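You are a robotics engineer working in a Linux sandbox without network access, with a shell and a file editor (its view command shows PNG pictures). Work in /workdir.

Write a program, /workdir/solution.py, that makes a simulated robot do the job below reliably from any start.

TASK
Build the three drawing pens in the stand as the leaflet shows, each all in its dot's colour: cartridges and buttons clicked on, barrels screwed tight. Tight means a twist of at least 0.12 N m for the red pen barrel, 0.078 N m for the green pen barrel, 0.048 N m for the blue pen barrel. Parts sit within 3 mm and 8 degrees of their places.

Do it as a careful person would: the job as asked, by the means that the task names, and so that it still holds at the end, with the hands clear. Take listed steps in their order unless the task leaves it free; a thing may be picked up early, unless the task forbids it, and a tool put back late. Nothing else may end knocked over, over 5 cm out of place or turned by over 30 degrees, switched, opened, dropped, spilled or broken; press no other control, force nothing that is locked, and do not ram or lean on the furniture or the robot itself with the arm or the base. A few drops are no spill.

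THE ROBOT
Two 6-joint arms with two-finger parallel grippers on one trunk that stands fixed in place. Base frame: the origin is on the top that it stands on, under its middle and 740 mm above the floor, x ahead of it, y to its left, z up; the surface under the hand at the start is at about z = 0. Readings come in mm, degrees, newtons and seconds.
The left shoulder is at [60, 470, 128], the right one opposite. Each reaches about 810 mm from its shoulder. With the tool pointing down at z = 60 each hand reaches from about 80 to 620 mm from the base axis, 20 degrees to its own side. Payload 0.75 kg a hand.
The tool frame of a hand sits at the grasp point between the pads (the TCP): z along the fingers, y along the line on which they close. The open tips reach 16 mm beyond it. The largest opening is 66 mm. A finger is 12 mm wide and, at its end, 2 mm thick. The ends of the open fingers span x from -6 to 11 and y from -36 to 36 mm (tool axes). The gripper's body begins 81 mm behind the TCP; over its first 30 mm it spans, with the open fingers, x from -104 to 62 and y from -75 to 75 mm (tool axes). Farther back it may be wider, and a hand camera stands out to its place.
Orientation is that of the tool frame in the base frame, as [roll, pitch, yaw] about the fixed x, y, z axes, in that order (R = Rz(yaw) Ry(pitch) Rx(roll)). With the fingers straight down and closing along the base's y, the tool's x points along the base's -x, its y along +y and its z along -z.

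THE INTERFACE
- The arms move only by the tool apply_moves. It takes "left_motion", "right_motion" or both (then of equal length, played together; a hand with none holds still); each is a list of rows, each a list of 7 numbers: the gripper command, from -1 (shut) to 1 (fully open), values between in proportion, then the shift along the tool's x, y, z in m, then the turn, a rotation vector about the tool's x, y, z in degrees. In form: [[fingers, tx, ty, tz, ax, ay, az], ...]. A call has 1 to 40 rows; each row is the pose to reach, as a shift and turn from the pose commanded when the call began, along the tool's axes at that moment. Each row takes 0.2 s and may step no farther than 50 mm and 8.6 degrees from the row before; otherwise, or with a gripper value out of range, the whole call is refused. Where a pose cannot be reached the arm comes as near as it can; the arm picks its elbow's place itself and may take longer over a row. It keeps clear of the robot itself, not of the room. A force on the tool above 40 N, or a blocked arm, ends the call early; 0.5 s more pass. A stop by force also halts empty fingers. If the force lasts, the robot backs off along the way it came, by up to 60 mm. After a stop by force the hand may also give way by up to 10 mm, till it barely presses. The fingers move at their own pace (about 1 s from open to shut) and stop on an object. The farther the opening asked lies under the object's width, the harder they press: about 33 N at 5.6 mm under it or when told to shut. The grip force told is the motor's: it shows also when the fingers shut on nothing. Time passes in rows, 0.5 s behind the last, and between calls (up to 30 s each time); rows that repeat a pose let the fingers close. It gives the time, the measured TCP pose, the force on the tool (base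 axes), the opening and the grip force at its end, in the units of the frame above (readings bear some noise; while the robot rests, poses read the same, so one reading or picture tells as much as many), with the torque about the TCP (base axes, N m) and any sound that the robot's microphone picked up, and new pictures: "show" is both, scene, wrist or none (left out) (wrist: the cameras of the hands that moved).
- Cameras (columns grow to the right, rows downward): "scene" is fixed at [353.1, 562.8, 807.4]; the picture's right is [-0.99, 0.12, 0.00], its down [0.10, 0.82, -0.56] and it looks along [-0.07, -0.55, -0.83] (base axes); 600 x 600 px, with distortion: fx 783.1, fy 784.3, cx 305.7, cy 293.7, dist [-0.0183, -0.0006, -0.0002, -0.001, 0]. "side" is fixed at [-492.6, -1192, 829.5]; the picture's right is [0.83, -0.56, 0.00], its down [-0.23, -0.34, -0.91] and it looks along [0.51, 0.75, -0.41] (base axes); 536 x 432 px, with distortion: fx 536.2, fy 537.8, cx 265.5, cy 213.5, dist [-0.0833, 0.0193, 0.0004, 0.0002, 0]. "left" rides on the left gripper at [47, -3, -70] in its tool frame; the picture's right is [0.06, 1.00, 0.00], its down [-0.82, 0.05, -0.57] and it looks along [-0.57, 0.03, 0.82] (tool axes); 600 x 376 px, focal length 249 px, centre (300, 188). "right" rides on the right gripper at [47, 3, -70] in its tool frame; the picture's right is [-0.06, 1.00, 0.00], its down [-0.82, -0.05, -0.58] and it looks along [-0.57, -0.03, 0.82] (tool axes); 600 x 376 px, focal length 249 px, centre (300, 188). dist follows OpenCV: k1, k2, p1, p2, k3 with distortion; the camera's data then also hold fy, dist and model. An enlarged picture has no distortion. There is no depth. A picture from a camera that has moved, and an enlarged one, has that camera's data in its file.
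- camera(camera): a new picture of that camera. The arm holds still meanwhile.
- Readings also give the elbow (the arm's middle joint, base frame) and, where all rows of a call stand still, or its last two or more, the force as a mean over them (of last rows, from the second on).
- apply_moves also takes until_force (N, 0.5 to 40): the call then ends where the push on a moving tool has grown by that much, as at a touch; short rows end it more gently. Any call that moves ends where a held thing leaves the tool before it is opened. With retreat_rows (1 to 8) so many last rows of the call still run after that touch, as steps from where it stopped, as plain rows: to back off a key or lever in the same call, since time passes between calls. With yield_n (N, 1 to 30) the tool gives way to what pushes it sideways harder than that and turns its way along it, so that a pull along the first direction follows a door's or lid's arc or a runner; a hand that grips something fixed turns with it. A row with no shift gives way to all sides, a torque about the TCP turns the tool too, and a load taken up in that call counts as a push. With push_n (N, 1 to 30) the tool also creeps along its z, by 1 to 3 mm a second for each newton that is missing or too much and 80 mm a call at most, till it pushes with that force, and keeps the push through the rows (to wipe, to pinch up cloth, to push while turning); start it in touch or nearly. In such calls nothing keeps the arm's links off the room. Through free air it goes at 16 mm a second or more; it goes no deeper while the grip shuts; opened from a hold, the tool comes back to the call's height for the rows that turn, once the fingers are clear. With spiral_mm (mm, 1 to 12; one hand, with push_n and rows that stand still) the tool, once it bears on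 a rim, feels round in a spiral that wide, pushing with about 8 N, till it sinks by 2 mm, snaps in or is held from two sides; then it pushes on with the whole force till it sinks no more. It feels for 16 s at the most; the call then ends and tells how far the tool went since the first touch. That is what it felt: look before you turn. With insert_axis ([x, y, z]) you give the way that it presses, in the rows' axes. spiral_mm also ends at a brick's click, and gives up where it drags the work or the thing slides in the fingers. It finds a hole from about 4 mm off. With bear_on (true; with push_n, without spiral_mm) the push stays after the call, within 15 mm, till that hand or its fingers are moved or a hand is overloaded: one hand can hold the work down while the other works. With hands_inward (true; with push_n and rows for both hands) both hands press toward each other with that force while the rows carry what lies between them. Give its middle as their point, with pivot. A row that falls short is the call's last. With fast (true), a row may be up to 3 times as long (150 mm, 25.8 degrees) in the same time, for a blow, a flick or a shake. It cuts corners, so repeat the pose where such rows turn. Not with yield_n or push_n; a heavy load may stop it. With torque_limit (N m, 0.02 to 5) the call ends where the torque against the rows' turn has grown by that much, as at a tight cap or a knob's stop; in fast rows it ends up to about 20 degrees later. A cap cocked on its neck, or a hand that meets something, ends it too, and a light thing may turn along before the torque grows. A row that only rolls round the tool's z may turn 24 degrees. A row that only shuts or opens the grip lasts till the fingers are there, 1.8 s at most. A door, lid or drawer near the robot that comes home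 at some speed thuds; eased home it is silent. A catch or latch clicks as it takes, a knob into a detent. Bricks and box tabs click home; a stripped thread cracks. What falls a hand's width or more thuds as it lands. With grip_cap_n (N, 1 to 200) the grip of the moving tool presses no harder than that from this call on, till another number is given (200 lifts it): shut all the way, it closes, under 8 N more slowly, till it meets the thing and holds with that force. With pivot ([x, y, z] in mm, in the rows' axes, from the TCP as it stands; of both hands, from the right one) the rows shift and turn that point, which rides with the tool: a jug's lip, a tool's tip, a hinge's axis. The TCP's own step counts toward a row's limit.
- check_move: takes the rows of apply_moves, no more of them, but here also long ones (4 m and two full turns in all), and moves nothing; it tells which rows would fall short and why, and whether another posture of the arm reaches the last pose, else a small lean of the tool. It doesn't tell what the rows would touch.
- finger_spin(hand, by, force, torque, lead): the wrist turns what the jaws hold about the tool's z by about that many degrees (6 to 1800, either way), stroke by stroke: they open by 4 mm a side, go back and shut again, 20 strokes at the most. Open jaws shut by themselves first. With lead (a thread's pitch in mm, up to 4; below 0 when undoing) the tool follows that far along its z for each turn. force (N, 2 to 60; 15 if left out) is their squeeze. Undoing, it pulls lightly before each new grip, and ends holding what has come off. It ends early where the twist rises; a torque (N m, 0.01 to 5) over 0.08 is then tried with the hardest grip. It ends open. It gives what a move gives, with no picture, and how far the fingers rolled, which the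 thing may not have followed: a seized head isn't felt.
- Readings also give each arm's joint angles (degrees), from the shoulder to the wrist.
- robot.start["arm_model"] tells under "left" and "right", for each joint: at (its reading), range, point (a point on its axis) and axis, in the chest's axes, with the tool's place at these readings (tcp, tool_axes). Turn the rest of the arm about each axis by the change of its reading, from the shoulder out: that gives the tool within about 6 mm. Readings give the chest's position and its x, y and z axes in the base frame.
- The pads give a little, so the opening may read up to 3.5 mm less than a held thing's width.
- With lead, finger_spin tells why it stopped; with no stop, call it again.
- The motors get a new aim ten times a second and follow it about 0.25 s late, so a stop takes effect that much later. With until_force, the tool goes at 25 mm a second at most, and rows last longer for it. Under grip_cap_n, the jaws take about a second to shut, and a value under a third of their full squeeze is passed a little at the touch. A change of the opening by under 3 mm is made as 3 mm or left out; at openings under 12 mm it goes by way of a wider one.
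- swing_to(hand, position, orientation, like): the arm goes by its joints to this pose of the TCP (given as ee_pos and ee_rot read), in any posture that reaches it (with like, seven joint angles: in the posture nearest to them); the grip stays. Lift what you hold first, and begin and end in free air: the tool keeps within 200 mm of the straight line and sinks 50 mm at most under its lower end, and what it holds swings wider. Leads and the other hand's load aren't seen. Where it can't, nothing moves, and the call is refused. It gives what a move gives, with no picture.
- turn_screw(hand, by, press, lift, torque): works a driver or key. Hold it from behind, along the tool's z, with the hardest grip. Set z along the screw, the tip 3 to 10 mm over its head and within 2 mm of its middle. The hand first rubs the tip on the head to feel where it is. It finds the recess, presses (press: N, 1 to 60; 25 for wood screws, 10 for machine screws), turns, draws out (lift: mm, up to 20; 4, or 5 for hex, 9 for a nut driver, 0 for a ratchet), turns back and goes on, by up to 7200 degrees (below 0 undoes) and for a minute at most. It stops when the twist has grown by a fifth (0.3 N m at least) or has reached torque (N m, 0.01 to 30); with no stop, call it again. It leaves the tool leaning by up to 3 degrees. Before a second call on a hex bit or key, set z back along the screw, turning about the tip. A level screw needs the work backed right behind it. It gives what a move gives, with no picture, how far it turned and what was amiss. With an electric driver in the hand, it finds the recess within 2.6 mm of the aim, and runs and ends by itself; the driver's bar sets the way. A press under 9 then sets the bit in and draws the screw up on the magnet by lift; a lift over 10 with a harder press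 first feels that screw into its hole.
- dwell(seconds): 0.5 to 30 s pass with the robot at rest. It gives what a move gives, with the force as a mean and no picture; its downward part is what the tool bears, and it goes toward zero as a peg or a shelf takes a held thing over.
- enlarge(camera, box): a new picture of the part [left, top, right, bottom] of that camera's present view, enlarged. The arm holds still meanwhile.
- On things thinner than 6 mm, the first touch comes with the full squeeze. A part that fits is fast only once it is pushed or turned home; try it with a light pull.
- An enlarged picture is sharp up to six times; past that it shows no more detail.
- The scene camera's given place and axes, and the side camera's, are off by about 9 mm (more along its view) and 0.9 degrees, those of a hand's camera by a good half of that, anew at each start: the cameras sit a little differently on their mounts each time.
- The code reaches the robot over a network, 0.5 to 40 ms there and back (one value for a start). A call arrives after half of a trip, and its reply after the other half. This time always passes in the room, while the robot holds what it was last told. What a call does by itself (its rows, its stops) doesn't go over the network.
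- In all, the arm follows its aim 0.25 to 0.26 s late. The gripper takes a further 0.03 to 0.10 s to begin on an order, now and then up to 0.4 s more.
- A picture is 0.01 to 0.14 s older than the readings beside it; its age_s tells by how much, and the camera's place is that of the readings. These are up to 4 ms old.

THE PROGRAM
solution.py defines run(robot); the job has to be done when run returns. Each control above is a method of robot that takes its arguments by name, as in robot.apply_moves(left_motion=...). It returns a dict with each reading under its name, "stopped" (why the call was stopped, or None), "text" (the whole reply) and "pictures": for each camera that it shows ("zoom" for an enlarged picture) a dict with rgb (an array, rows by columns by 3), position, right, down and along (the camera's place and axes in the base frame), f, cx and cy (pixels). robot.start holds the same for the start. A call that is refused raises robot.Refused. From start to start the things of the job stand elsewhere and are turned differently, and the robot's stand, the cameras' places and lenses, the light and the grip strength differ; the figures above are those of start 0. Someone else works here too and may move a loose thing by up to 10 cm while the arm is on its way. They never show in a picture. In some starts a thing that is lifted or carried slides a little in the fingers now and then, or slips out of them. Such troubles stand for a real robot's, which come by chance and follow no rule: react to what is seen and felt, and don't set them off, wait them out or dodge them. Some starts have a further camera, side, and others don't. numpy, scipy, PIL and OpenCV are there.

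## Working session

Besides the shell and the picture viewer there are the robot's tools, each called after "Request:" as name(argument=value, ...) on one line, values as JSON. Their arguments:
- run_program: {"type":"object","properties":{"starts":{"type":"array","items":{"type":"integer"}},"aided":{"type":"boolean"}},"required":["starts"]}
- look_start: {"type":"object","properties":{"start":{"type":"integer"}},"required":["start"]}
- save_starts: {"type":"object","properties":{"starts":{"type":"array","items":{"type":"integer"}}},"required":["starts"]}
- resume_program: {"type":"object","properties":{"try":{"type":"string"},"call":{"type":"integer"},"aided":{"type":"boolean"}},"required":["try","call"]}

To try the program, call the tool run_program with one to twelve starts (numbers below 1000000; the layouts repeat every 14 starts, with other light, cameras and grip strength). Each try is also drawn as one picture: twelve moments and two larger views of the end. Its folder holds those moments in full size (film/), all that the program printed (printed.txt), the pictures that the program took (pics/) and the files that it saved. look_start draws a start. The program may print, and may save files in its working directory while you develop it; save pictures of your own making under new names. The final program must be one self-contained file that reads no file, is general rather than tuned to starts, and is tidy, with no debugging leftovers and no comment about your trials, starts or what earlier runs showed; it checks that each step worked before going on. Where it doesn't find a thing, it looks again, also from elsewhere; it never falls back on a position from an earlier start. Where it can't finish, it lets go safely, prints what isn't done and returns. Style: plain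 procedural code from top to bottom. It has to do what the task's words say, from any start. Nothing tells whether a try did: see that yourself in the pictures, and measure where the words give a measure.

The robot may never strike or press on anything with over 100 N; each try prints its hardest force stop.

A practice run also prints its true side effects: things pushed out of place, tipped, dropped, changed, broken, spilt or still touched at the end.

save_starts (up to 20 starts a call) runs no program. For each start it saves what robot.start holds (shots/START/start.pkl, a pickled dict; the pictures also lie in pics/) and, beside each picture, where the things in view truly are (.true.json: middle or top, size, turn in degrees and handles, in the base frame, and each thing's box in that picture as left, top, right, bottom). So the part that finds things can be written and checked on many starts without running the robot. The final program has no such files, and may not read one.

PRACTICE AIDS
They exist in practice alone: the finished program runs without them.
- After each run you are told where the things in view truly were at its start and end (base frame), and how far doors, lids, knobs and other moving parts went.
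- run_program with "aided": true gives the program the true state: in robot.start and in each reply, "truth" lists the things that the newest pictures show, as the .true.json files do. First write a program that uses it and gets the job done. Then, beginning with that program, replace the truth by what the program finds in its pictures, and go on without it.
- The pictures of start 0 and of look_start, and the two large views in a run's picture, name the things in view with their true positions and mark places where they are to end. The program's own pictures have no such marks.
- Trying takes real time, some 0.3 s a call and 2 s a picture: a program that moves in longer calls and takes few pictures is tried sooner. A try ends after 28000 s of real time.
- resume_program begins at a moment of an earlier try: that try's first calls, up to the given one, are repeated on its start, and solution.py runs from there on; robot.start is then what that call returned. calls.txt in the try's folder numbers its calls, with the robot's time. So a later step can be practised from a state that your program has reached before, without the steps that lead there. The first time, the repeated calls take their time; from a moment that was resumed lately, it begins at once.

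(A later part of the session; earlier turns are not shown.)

Request:
run_program(starts=[126,127,128,129,130,131,132,133,134,135,136,137])

```text
start 126: the program ran to its end; ended at 1427 s after 785 calls; force stops 0; side effects: none; picture: runs/044_start126/film.png
truly, at the start (base frame, mm): red nib unit middle [450.0, 75.0, 20.0], turned 11.0 degrees; green nib unit middle [465.0, 19.0, 20.0], turned 137.0 degrees; blue nib unit middle [239.0, 184.0, 20.0], turned 83.0 degrees; red ink cartridge middle [395.0, 210.0, 40.0], turned -90.0 degrees; red pen barrel middle [395.0, -130.0, 55.0], turned -90.0 degrees; red end button middle [470.0, -221.0, 20.0], turned 113.0 degrees; green ink cartridge middle [395.0, 320.0, 40.0], turned -90.0 degrees; green pen barrel middle [395.0, -185.0, 55.0], turned -90.0 degrees; green end button middle [395.0, -101.0, 20.0], turned 107.0 degrees; blue ink cartridge middle [395.0, 265.0, 40.0], turned -90.0 degrees; blue pen barrel middle [395.0, -240.0, 55.0], turned -90.0 degrees; blue end button middle [432.0, -294.0, 20.0], turned 47.0 degrees; pen stand middle [345.0, 40.0, 30.0], turned -90.0 degrees; pen parts board middle [345.0, 40.0, 19.0], turned -90.0 degrees
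truly, at the end (base frame, mm): red nib unit middle [353.0, 100.0, 47.0], turned -153.0 degrees; green nib unit middle [353.0, 40.0, 47.0], turned -152.0 degrees; blue nib unit middle [352.0, -20.0, 47.0], turned -32.0 degrees; red ink cartridge middle [353.0, 100.0, 91.0], turned -104.0 degrees; red pen barrel middle [353.0, 100.0, 100.0], turned 179.0 degrees; red end button middle [353.0, 100.0, 141.0], turned 53.0 degrees; green ink cartridge middle [353.0, 40.0, 91.0], turned -122.0 degrees; green pen barrel middle [353.0, 40.0, 100.0], turned 34.0 degrees; green end button middle [353.0, 40.0, 141.0], turned 70.0 degrees; blue ink cartridge middle [353.0, -20.0, 91.0], turned 17.0 degrees; blue pen barrel middle [352.0, -20.0, 100.0], turned 57.0 degrees; blue end button middle [352.0, -20.0, 141.0], turned 178.0 degrees
All three pens are built.

start 127: the program ran to its end; ended at 1491 s after 767 calls; force stops 0; side effects: none; picture: runs/044_start127/film.png
truly, at the start (base frame, mm): red nib unit middle [389.0, 254.0, 20.0], turned -163.0 degrees; green nib unit middle [424.0, 36.0, 20.0], turned -122.0 degrees; blue nib unit middle [337.0, 396.0, 8.0], turned -124.0 degrees; red ink cartridge middle [345.0, 210.0, 40.0], turned -90.0 degrees; red pen barrel middle [345.0, -130.0, 55.0], turned -90.0 degrees; red end button middle [387.0, -243.0, 20.0], turned 93.0 degrees; green ink cartridge middle [345.0, 320.0, 40.0], turned -90.0 degrees; green pen barrel middle [345.0, -185.0, 55.0], turned -90.0 degrees; green end button middle [366.0, -34.0, 20.0], turned 45.0 degrees; blue ink cartridge middle [345.0, 265.0, 40.0], turned -90.0 degrees; blue pen barrel middle [345.0, -240.0, 55.0], turned -90.0 degrees; blue end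 button middle [205.0, -112.0, 20.0], turned 12.0 degrees; pen stand middle [295.0, 40.0, 30.0], turned -90.0 degrees
truly, at the end (base frame, mm): red nib unit middle [303.0, 100.0, 47.0], turned -152.0 degrees; green nib unit middle [302.0, 40.0, 47.0], turned 30.0 degrees; blue nib unit middle [302.0, -20.0, 47.0], turned 87.0 degrees; red ink cartridge middle [303.0, 100.0, 91.0], turned -112.0 degrees; red pen barrel middle [303.0, 100.0, 100.0], turned 158.0 degrees; red end button middle [303.0, 100.0, 141.0], turned -105.0 degrees; green ink cartridge middle [302.0, 40.0, 91.0], turned -121.0 degrees; green pen barrel middle [302.0, 40.0, 100.0], turned 94.0 degrees; green end button middle [302.0, 40.0, 141.0], turned -65.0 degrees; blue ink cartridge middle [302.0, -20.0, 91.0], turned 126.0 degrees; blue pen barrel middle [302.0, -20.0, 100.0], turned -173.0 degrees; blue end button middle [302.0, -20.0, 141.0], turned 71.0 degrees
All three pens are built.

start 128: the program ran to its end; ended at 1520 s after 784 calls; force stops 0; side effects: none; picture: runs/044_start128/film.png
truly, at the start (base frame, mm): red nib unit middle [432.0, 145.0, 20.0], turned -61.0 degrees; green nib unit middle [444.0, -8.0, 20.0], turned -52.0 degrees; blue nib unit middle [358.0, 292.0, 20.0], turned -102.0 degrees; red ink cartridge middle [395.0, 210.0, 40.0], turned -90.0 degrees; red pen barrel middle [395.0, -130.0, 55.0], turned -90.0 degrees; red end button middle [438.0, -284.0, 20.0], turned -98.0 degrees; green ink cartridge middle [395.0, 320.0, 40.0], turned -90.0 degrees; green pen barrel middle [395.0, -185.0, 55.0], turned -90.0 degrees; green end button middle [448.0, -54.0, 20.0], turned -60.0 degrees; blue ink cartridge middle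 [395.0, 265.0, 40.0], turned -90.0 degrees; blue pen barrel middle [395.0, -240.0, 55.0], turned -90.0 degrees; blue end button middle [349.0, -242.0, 20.0], turned -50.0 degrees; pen stand middle [345.0, 40.0, 30.0], turned -90.0 degrees; pen parts board middle [345.0, 40.0, 19.0], turned -90.0 degrees; drawing pen set leaflet middle [610.0, 40.0, 133.0], turned -90.0 degrees
truly, at the end (base frame, mm): red nib unit middle [353.0, 100.0, 47.0], turned 27.0 degrees; green nib unit middle [352.0, 41.0, 47.0], turned 88.0 degrees; blue nib unit middle [352.0, -19.0, 47.0], turned -33.0 degrees; red ink cartridge middle [353.0, 100.0, 91.0], turned -103.0 degrees; red pen barrel middle [353.0, 100.0, 100.0], turned -143.0 degrees; red end button middle [353.0, 100.0, 141.0], turned -158.0 degrees; green ink cartridge middle [352.0, 41.0, 91.0], turned -123.0 degrees; green pen barrel middle [352.0, 41.0, 100.0], turned -172.0 degrees; green end button middle [352.0, 41.0, 141.0], turned -70.0 degrees; blue ink cartridge middle [352.0, -19.0, 91.0], turned 102.0 degrees; blue pen barrel middle [352.0, -19.0, 100.0], turned 158.0 degrees; blue end button middle [352.0, -19.0, 141.0], turned -148.0 degrees
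All three pens are built.

start 129: the program ran to its end; ended at 1397 s after 736 calls; force stops 0; side effects: none; picture: runs/044_start129/film.png
truly, at the start (base frame, mm): red nib unit middle [416.0, 100.0, 20.0], turned 135.0 degrees; green nib unit middle [339.0, 174.0, 20.0], turned 11.0 degrees; blue nib unit middle [222.0, 320.0, 20.0], turned 57.0 degrees; red ink cartridge middle [395.0, 210.0, 40.0], turned -90.0 degrees; red pen barrel middle [395.0, -130.0, 55.0], turned -90.0 degrees; red end button middle [413.0, -286.0, 20.0], turned 52.0 degrees; green ink cartridge middle [395.0, 320.0, 40.0], turned -90.0 degrees; green pen barrel middle [395.0, -185.0, 55.0], turned -90.0 degrees; green end button middle [337.0, -171.0, 20.0], turned -13.0 degrees; blue ink cartridge middle [395.0, 265.0, 40.0], turned -90.0 degrees; blue pen barrel middle [395.0, -240.0, 55.0], turned -90.0 degrees; blue end button middle [237.0, -260.0, 20.0], turned -31.0 degrees
truly, at the end (base frame, mm): red nib unit middle [353.0, 100.0, 47.0], turned 28.0 degrees; green nib unit middle [353.0, 40.0, 47.0], turned 27.0 degrees; blue nib unit middle [353.0, -20.0, 47.0], turned -34.0 degrees; red ink cartridge middle [353.0, 100.0, 91.0], turned -102.0 degrees; red pen barrel middle [353.0, 100.0, 100.0], turned -143.0 degrees; red end button middle [353.0, 100.0, 141.0], turned -7.0 degrees; green ink cartridge middle [353.0, 40.0, 91.0], turned -123.0 degrees; green pen barrel middle [353.0, 40.0, 100.0], turned -174.0 degrees; green end button middle [353.0, 40.0, 141.0], turned -124.0 degrees; blue ink cartridge middle [353.0, -20.0, 91.0], turned 116.0 degrees; blue pen barrel middle [353.0, -20.0, 100.0], turned 146.0 degrees; blue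 end button middle [353.0, -20.0, 141.0], turned -141.0 degrees
All three pens are built.

start 130: the program ran to its end; ended at 1514 s after 822 calls; force stops 0; side effects: none; picture: runs/044_start130/film.png
truly, at the start (base frame, mm): red nib unit middle [350.0, 223.0, 20.0], turned -5.0 degrees; green nib unit middle [424.0, 237.0, 20.0], turned -105.0 degrees; blue nib unit middle [363.0, 330.0, 20.0], turned 47.0 degrees; red ink cartridge middle [395.0, 210.0, 40.0], turned -90.0 degrees; red pen barrel middle [395.0, -130.0, 55.0], turned -90.0 degrees; red end button middle [236.0, -217.0, 20.0], turned 10.0 degrees; green ink cartridge middle [395.0, 320.0, 40.0], turned -90.0 degrees; green pen barrel middle [395.0, -185.0, 55.0], turned -90.0 degrees; green end button middle [412.0, 71.0, 20.0], turned 78.0 degrees; blue ink cartridge middle [395.0, 265.0, 40.0], turned -90.0 degrees; blue pen barrel middle [395.0, -240.0, 55.0], turned -90.0 degrees; blue end button middle [412.0, -289.0, 20.0], turned 96.0 degrees
truly, at the end (base frame, mm): red nib unit middle [353.0, 100.0, 47.0], turned -152.0 degrees; green nib unit middle [353.0, 40.0, 47.0], turned -152.0 degrees; blue nib unit middle [352.0, -20.0, 47.0], turned -33.0 degrees; red ink cartridge middle [353.0, 100.0, 91.0], turned -104.0 degrees; red pen barrel middle [353.0, 100.0, 100.0], turned 174.0 degrees; red end button middle [353.0, 100.0, 141.0], turned 150.0 degrees; green ink cartridge middle [353.0, 40.0, 91.0], turned -120.0 degrees; green pen barrel middle [353.0, 40.0, 100.0], turned 35.0 degrees; green end button middle [353.0, 40.0, 141.0], turned 129.0 degrees; blue ink cartridge middle [352.0, -20.0, 91.0], turned 18.0 degrees; blue pen barrel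 middle [352.0, -20.0, 100.0], turned 56.0 degrees; blue end button middle [352.0, -20.0, 141.0], turned -113.0 degrees
All three pens are built.

start 131: the program ran to its end; ended at 1533 s after 807 calls; force stops 0; side effects: none; picture: runs/044_start131/film.png
truly, at the start (base frame, mm): red nib unit middle [388.0, 34.0, 20.0], turned -1.0 degrees; green nib unit middle [286.0, 217.0, 20.0], turned -142.0 degrees; blue nib unit middle [233.0, 356.0, 20.0], turned 148.0 degrees; red ink cartridge middle [345.0, 210.0, 40.0], turned -90.0 degrees; red pen barrel middle [345.0, -130.0, 55.0], turned -90.0 degrees; red end button middle [430.0, -255.0, 20.0], turned -173.0 degrees; green ink cartridge middle [345.0, 320.0, 40.0], turned -90.0 degrees; green pen barrel middle [345.0, -185.0, 55.0], turned -90.0 degrees; green end button middle [294.0, 166.0, 20.0], turned -116.0 degrees; blue ink cartridge middle [345.0, 265.0, 40.0], turned -90.0 degrees; blue pen barrel middle [345.0, -240.0, 55.0], turned -90.0 degrees; blue end button middle [397.0, -198.0, 20.0], turned -90.0 degrees
truly, at the end (base frame, mm): red nib unit middle [303.0, 100.0, 47.0], turned -153.0 degrees; green nib unit middle [302.0, 40.0, 47.0], turned 27.0 degrees; blue nib unit middle [302.0, -20.0, 47.0], turned 27.0 degrees; red ink cartridge middle [303.0, 100.0, 91.0], turned -113.0 degrees; red pen barrel middle [303.0, 100.0, 100.0], turned 161.0 degrees; red end button middle [303.0, 100.0, 141.0], turned -52.0 degrees; green ink cartridge middle [302.0, 40.0, 91.0], turned -123.0 degrees; green pen barrel middle [302.0, 40.0, 100.0], turned -2.0 degrees; green end button middle [302.0, 40.0, 141.0], turned 123.0 degrees; blue ink cartridge middle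 [302.0, -20.0, 91.0], turned 136.0 degrees; blue pen barrel middle [302.0, -20.0, 100.0], turned 39.0 degrees; blue end button middle [302.0, -20.0, 141.0], turned 50.0 degrees
All three pens are built.

start 132: the program ran to its end; ended at 1463 s after 787 calls; force stops 0; side effects: none; picture: runs/044_start132/film.png
truly, at the start (base frame, mm): red nib unit middle [369.0, 179.0, 20.0], turned -32.0 degrees; green nib unit middle [305.0, 162.0, 26.0], turned 60.0 degrees; blue nib unit middle [218.0, 338.0, 20.0], turned -47.0 degrees; red ink cartridge middle [395.0, 210.0, 40.0], turned -90.0 degrees; red pen barrel middle [395.0, -130.0, 55.0], turned -90.0 degrees; red end button middle [422.0, -197.0, 20.0], turned -174.0 degrees; green ink cartridge middle [395.0, 320.0, 40.0], turned -90.0 degrees; green pen barrel middle [395.0, -185.0, 55.0], turned -90.0 degrees; green end button middle [464.0, -16.0, 20.0], turned 88.0 degrees; blue ink cartridge middle [395.0, 265.0, 40.0], turned -90.0 degrees; blue pen barrel middle [395.0, -240.0, 55.0], turned -90.0 degrees; blue end button middle [197.0, -26.0, 20.0], turned 155.0 degrees; pen stand middle [345.0, 40.0, 30.0], turned -90.0 degrees; pen parts board middle [345.0, 40.0, 19.0], turned -90.0 degrees
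truly, at the end (base frame, mm): red nib unit middle [353.0, 100.0, 47.0], turned -152.0 degrees; green nib unit middle [353.0, 40.0, 47.0], turned 28.0 degrees; blue nib unit middle [353.0, -20.0, 47.0], turned -32.0 degrees; red ink cartridge middle [353.0, 100.0, 91.0], turned -103.0 degrees; red pen barrel middle [353.0, 100.0, 100.0], turned -145.0 degrees; red end button middle [353.0, 100.0, 141.0], turned 77.0 degrees; green ink cartridge middle [353.0, 40.0, 91.0], turned -131.0 degrees; green pen barrel middle [353.0, 40.0, 100.0], turned -167.0 degrees; green end button middle [353.0, 40.0, 141.0], turned 98.0 degrees; blue ink cartridge middle [353.0, -20.0, 91.0], turned 27.0 degrees; blue pen barrel middle [353.0, -20.0, 100.0], turned 158.0 degrees; blue end button middle [353.0, -20.0, 141.0], turned 15.0 degrees
All three pens are built.

start 133: the program ran to its end; ended at 1467 s after 817 calls; force stops 0; side effects: none; picture: runs/044_start133/film.png
truly, at the start (base frame, mm): red nib unit middle [369.0, 263.0, 20.0], turned 113.0 degrees; green nib unit middle [357.0, 168.0, 20.0], turned -49.0 degrees; blue nib unit middle [222.0, 343.0, 20.0], turned -82.0 degrees; red ink cartridge middle [395.0, 210.0, 40.0], turned -90.0 degrees; red pen barrel middle [395.0, -130.0, 55.0], turned -90.0 degrees; red end button middle [206.0, -113.0, 20.0], turned 179.0 degrees; green ink cartridge middle [395.0, 320.0, 40.0], turned -90.0 degrees; green pen barrel middle [395.0, -185.0, 55.0], turned -90.0 degrees; green end button middle [436.0, 90.0, 20.0], turned -30.0 degrees; blue ink cartridge middle [395.0, 265.0, 40.0], turned -90.0 degrees; blue pen barrel middle [395.0, -240.0, 55.0], turned -90.0 degrees; blue end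 button middle [202.0, -160.0, 20.0], turned -157.0 degrees
truly, at the end (base frame, mm): red nib unit middle [353.0, 100.0, 47.0], turned -153.0 degrees; green nib unit middle [353.0, 40.0, 47.0], turned 27.0 degrees; blue nib unit middle [353.0, -20.0, 47.0], turned 27.0 degrees; red ink cartridge middle [353.0, 100.0, 91.0], turned -112.0 degrees; red pen barrel middle [353.0, 100.0, 100.0], turned -146.0 degrees; red end button middle [353.0, 100.0, 141.0], turned -135.0 degrees; green ink cartridge middle [353.0, 41.0, 91.0], turned -125.0 degrees; green pen barrel middle [353.0, 40.0, 100.0], turned 27.0 degrees; green end button middle [353.0, 40.0, 141.0], turned 60.0 degrees; blue ink cartridge middle [353.0, -20.0, 91.0], turned 107.0 degrees; blue pen barrel middle [353.0, -20.0, 100.0], turned 65.0 degrees; blue end button middle [353.0, -20.0, 141.0], turned -36.0 degrees
All three pens are built.

start 134: the program ran to its end; ended at 1398 s after 758 calls; force stops 0; side effects: none; picture: runs/044_start134/film.png
truly, at the start (base frame, mm): red nib unit middle [277.0, 109.0, 20.0], turned -87.0 degrees; green nib unit middle [461.0, 297.0, 20.0], turned -40.0 degrees; blue nib unit middle [196.0, 372.0, 20.0], turned -17.0 degrees; red ink cartridge middle [395.0, 260.0, 40.0], turned -90.0 degrees; red pen barrel middle [395.0, -80.0, 55.0], turned -90.0 degrees; red end button middle [209.0, -150.0, 20.0], turned 63.0 degrees; green ink cartridge middle [395.0, 370.0, 40.0], turned -90.0 degrees; green pen barrel middle [395.0, -135.0, 55.0], turned -90.0 degrees; green end button middle [493.0, 122.0, 20.0], turned 89.0 degrees; blue ink cartridge middle [395.0, 315.0, 40.0], turned -90.0 degrees; blue pen barrel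 middle [395.0, -190.0, 55.0], turned -90.0 degrees; blue end button middle [365.0, -264.0, 7.0], turned 179.0 degrees
truly, at the end (base frame, mm): red nib unit middle [353.0, 151.0, 47.0], turned -153.0 degrees; green nib unit middle [353.0, 91.0, 47.0], turned -153.0 degrees; blue nib unit middle [353.0, 31.0, 47.0], turned 28.0 degrees; red ink cartridge middle [353.0, 151.0, 91.0], turned -113.0 degrees; red pen barrel middle [353.0, 151.0, 100.0], turned 4.0 degrees; red end button middle [353.0, 151.0, 141.0], turned -176.0 degrees; green ink cartridge middle [353.0, 91.0, 91.0], turned -123.0 degrees; green pen barrel middle [353.0, 91.0, 100.0], turned -152.0 degrees; green end button middle [353.0, 91.0, 141.0], turned -130.0 degrees; blue ink cartridge middle [353.0, 31.0, 91.0], turned -123.0 degrees; blue pen barrel middle [353.0, 31.0, 100.0], turned -172.0 degrees; blue end button middle [353.0, 31.0, 141.0], turned -87.0 degrees
All three pens are built.

start 135: the program ran to its end; ended at 1548 s after 802 calls; force stops 0; side effects: none; picture: runs/044_start135/film.png
truly, at the start (base frame, mm): red nib unit middle [472.0, 93.0, 20.0], turned -20.0 degrees; green nib unit middle [410.0, 145.0, 20.0], turned -59.0 degrees; blue nib unit middle [256.0, 78.0, 20.0], turned 162.0 degrees; red ink cartridge middle [395.0, 210.0, 40.0], turned -90.0 degrees; red pen barrel middle [395.0, -130.0, 55.0], turned -90.0 degrees; red end button middle [385.0, -296.0, 20.0], turned 77.0 degrees; green ink cartridge middle [395.0, 320.0, 40.0], turned -90.0 degrees; green pen barrel middle [395.0, -185.0, 55.0], turned -90.0 degrees; green end button middle [284.0, -101.0, 20.0], turned 83.0 degrees; blue ink cartridge middle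 [395.0, 265.0, 40.0], turned -90.0 degrees; blue pen barrel middle [395.0, -240.0, 55.0], turned -90.0 degrees; blue end button middle [257.0, -228.0, 20.0], turned 161.0 degrees; pen stand middle [345.0, 40.0, 30.0], turned -90.0 degrees; pen parts board middle [345.0, 40.0, 19.0], turned -90.0 degrees; drawing pen set leaflet middle [614.0, 9.0, 133.0], turned -89.0 degrees
truly, at the end (base frame, mm): red nib unit middle [353.0, 100.0, 47.0], turned -153.0 degrees; green nib unit middle [353.0, 40.0, 47.0], turned -153.0 degrees; blue nib unit middle [353.0, -20.0, 47.0], turned -33.0 degrees; red ink cartridge middle [353.0, 100.0, 91.0], turned -114.0 degrees; red pen barrel middle [353.0, 100.0, 100.0], turned -146.0 degrees; red end button middle [353.0, 100.0, 141.0], turned 7.0 degrees; green ink cartridge middle [353.0, 40.0, 91.0], turned -123.0 degrees; green pen barrel middle [353.0, 40.0, 100.0], turned 32.0 degrees; green end button middle [353.0, 40.0, 141.0], turned -7.0 degrees; blue ink cartridge middle [353.0, -20.0, 91.0], turned 8.0 degrees; blue pen barrel middle [353.0, -20.0, 100.0], turned 57.0 degrees; blue end button middle [353.0, -20.0, 141.0], turned -68.0 degrees
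All three pens are built.

start 136: the program ran to its end; ended at 1478 s after 814 calls; force stops 0; side effects: none; picture: runs/044_start136/film.png
truly, at the start (base frame, mm): red nib unit middle [304.0, 177.0, 20.0], turned 167.0 degrees; green nib unit middle [279.0, 87.0, 20.0], turned -136.0 degrees; blue nib unit middle [431.0, 310.0, 20.0], turned 100.0 degrees; red ink cartridge middle [395.0, 210.0, 40.0], turned -90.0 degrees; red pen barrel middle [395.0, -130.0, 55.0], turned -90.0 degrees; red end button middle [459.0, -292.0, 20.0], turned -100.0 degrees; green ink cartridge middle [395.0, 320.0, 40.0], turned -90.0 degrees; green pen barrel middle [395.0, -185.0, 55.0], turned -90.0 degrees; green end button middle [457.0, 57.0, 20.0], turned 146.0 degrees; blue ink cartridge middle [395.0, 265.0, 40.0], turned -90.0 degrees; blue pen barrel middle [395.0, -240.0, 55.0], turned -90.0 degrees; blue end button middle [204.0, -167.0, 20.0], turned 161.0 degrees; pen stand middle [345.0, 40.0, 30.0], turned -90.0 degrees; pen parts board middle [345.0, 40.0, 19.0], turned -90.0 degrees
truly, at the end (base frame, mm): red nib unit middle [353.0, 100.0, 47.0], turned -92.0 degrees; green nib unit middle [353.0, 40.0, 47.0], turned 87.0 degrees; blue nib unit middle [353.0, -20.0, 47.0], turned -33.0 degrees; red ink cartridge middle [353.0, 100.0, 91.0], turned -102.0 degrees; red pen barrel middle [353.0, 100.0, 100.0], turned 170.0 degrees; red end button middle [353.0, 100.0, 141.0], turned 169.0 degrees; green ink cartridge middle [353.0, 41.0, 91.0], turned -123.0 degrees; green pen barrel middle [353.0, 40.0, 100.0], turned 77.0 degrees; green end button middle [353.0, 40.0, 141.0], turned -113.0 degrees; blue ink cartridge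 middle [353.0, -20.0, 91.0], turned 107.0 degrees; blue pen barrel middle [353.0, -20.0, 100.0], turned 168.0 degrees; blue end button middle [353.0, -20.0, 141.0], turned 42.0 degrees
All three pens are built.

start 137: the program ran to its end; ended at 1515 s after 794 calls; force stops 0; side effects: none; picture: runs/044_start137/film.png
truly, at the start (base frame, mm): red nib unit middle [456.0, 100.0, 20.0], turned 168.0 degrees; green nib unit middle [351.0, -111.0, 20.0], turned 131.0 degrees; blue nib unit middle [458.0, 297.0, 20.0], turned -135.0 degrees; red ink cartridge middle [395.0, 210.0, 40.0], turned -90.0 degrees; red pen barrel middle [395.0, -130.0, 55.0], turned -90.0 degrees; red end button middle [228.0, -287.0, 20.0], turned 13.0 degrees; green ink cartridge middle [395.0, 320.0, 40.0], turned -90.0 degrees; green pen barrel middle [395.0, -185.0, 55.0], turned -90.0 degrees; green end button middle [277.0, -95.0, 20.0], turned -147.0 degrees; blue ink cartridge middle [395.0, 265.0, 40.0], turned -90.0 degrees; blue pen barrel middle [395.0, -240.0, 55.0], turned -90.0 degrees; blue end button middle [426.0, -276.0, 20.0], turned -73.0 degrees; pen stand middle [345.0, 40.0, 30.0], turned -90.0 degrees; pen parts board middle [345.0, 40.0, 19.0], turned -90.0 degrees
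truly, at the end (base frame, mm): red nib unit middle [353.0, 100.0, 47.0], turned -152.0 degrees; green nib unit middle [353.0, 40.0, 47.0], turned -153.0 degrees; blue nib unit middle [353.0, -20.0, 47.0], turned -31.0 degrees; red ink cartridge middle [353.0, 100.0, 91.0], turned -103.0 degrees; red pen barrel middle [353.0, 100.0, 100.0], turned -95.0 degrees; red end button middle [353.0, 100.0, 141.0], turned -179.0 degrees; green ink cartridge middle [353.0, 40.0, 91.0], turned -134.0 degrees; green pen barrel middle [353.0, 40.0, 100.0], turned -158.0 degrees; green end button middle [353.0, 40.0, 141.0], turned -98.0 degrees; blue ink cartridge middle [353.0, -20.0, 91.0], turned 100.0 degrees; blue pen barrel middle [353.0, -20.0, 100.0], turned 150.0 degrees; blue end button middle [353.0, -20.0, 141.0], turned -153.0 degrees
All three pens are built.
```

View /workdir/runs/044_start135/film.png

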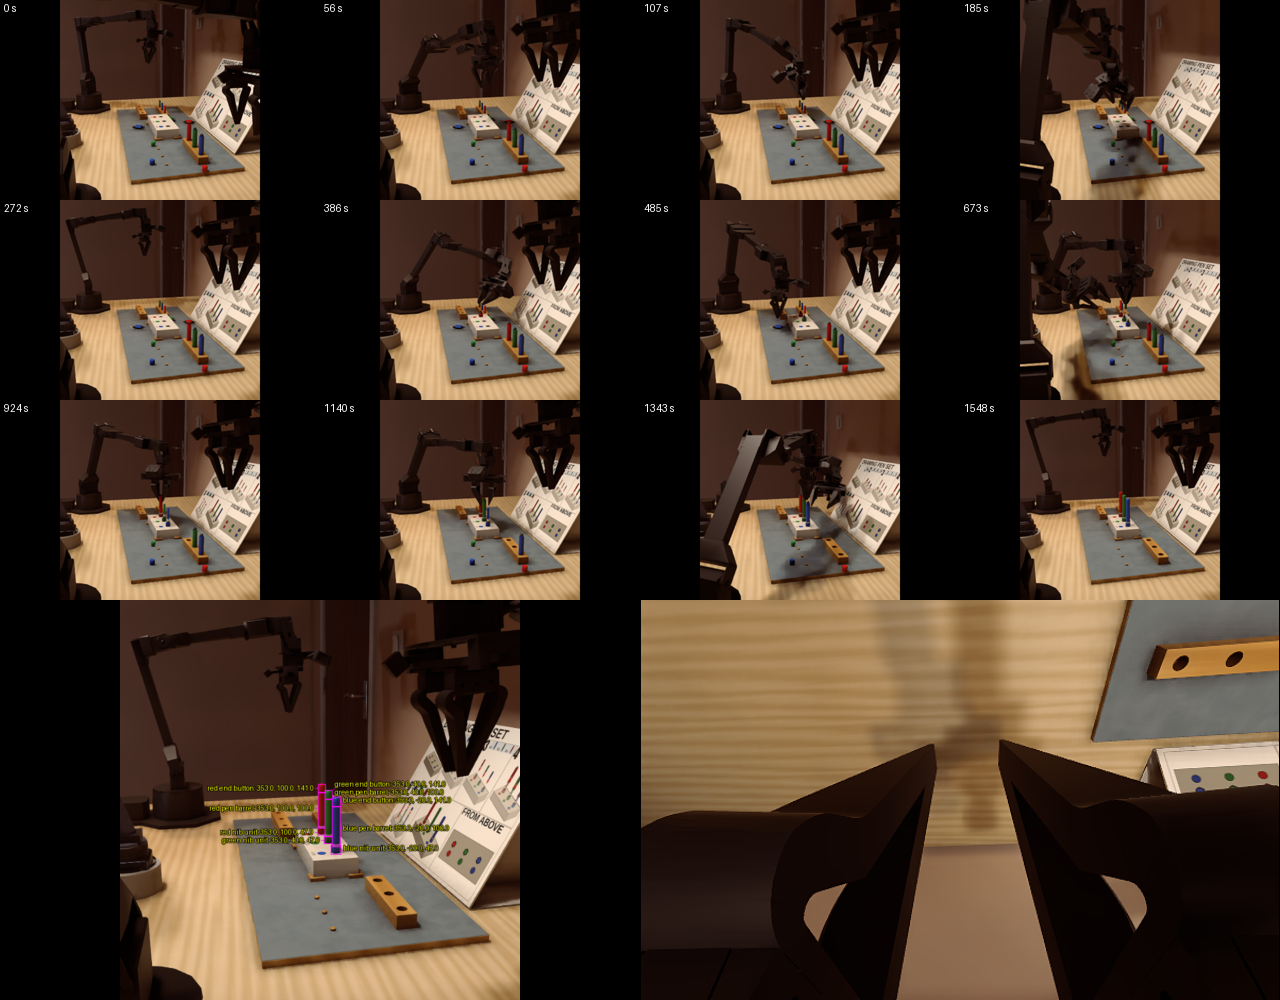

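```bash
cd /workdir && md5sum solution.py solution_044.py && ls runs/044_start135 && ls runs/044_start135/film && cat runs/044_start*/printed.txt | sort | uniq -c && sed -n '1,3p;520,530p' runs/044_start135/calls.txt | cut -c1-260; grep -h -i "crack\|thud" runs/044_start*/calls.txt | head
```

```text
195b6d3c2b2206831f788bbd261aa8c9  solution.py
195b6d3c2b2206831f788bbd261aa8c9  solution_044.py
calls.txt
film
film.png
pics
printed.txt
solution.py
00_0s.png
01_56s.png
02_107s.png
03_185s.png
04_272s.png
05_386s.png
06_485s.png
07_673s.png
08_924s.png
09_1140s.png
10_1343s.png
11_1548s.png
     12 All three pens are built.
1 1.4 s apply_moves
2 3.9 s apply_moves
3 4.0 s enlarge
520 1028.0 s apply_moves
521 1030.1 s apply_moves
522 1030.9 s apply_moves
523 1031.6 s apply_moves
524 1031.8 s enlarge
525 1032.6 s apply_moves
526 1033.3 s apply_moves
527 1034.5 s apply_moves
528 1035.4 s apply_moves
529 1050.4 s apply_moves
530 1052.7 s apply_moves
```

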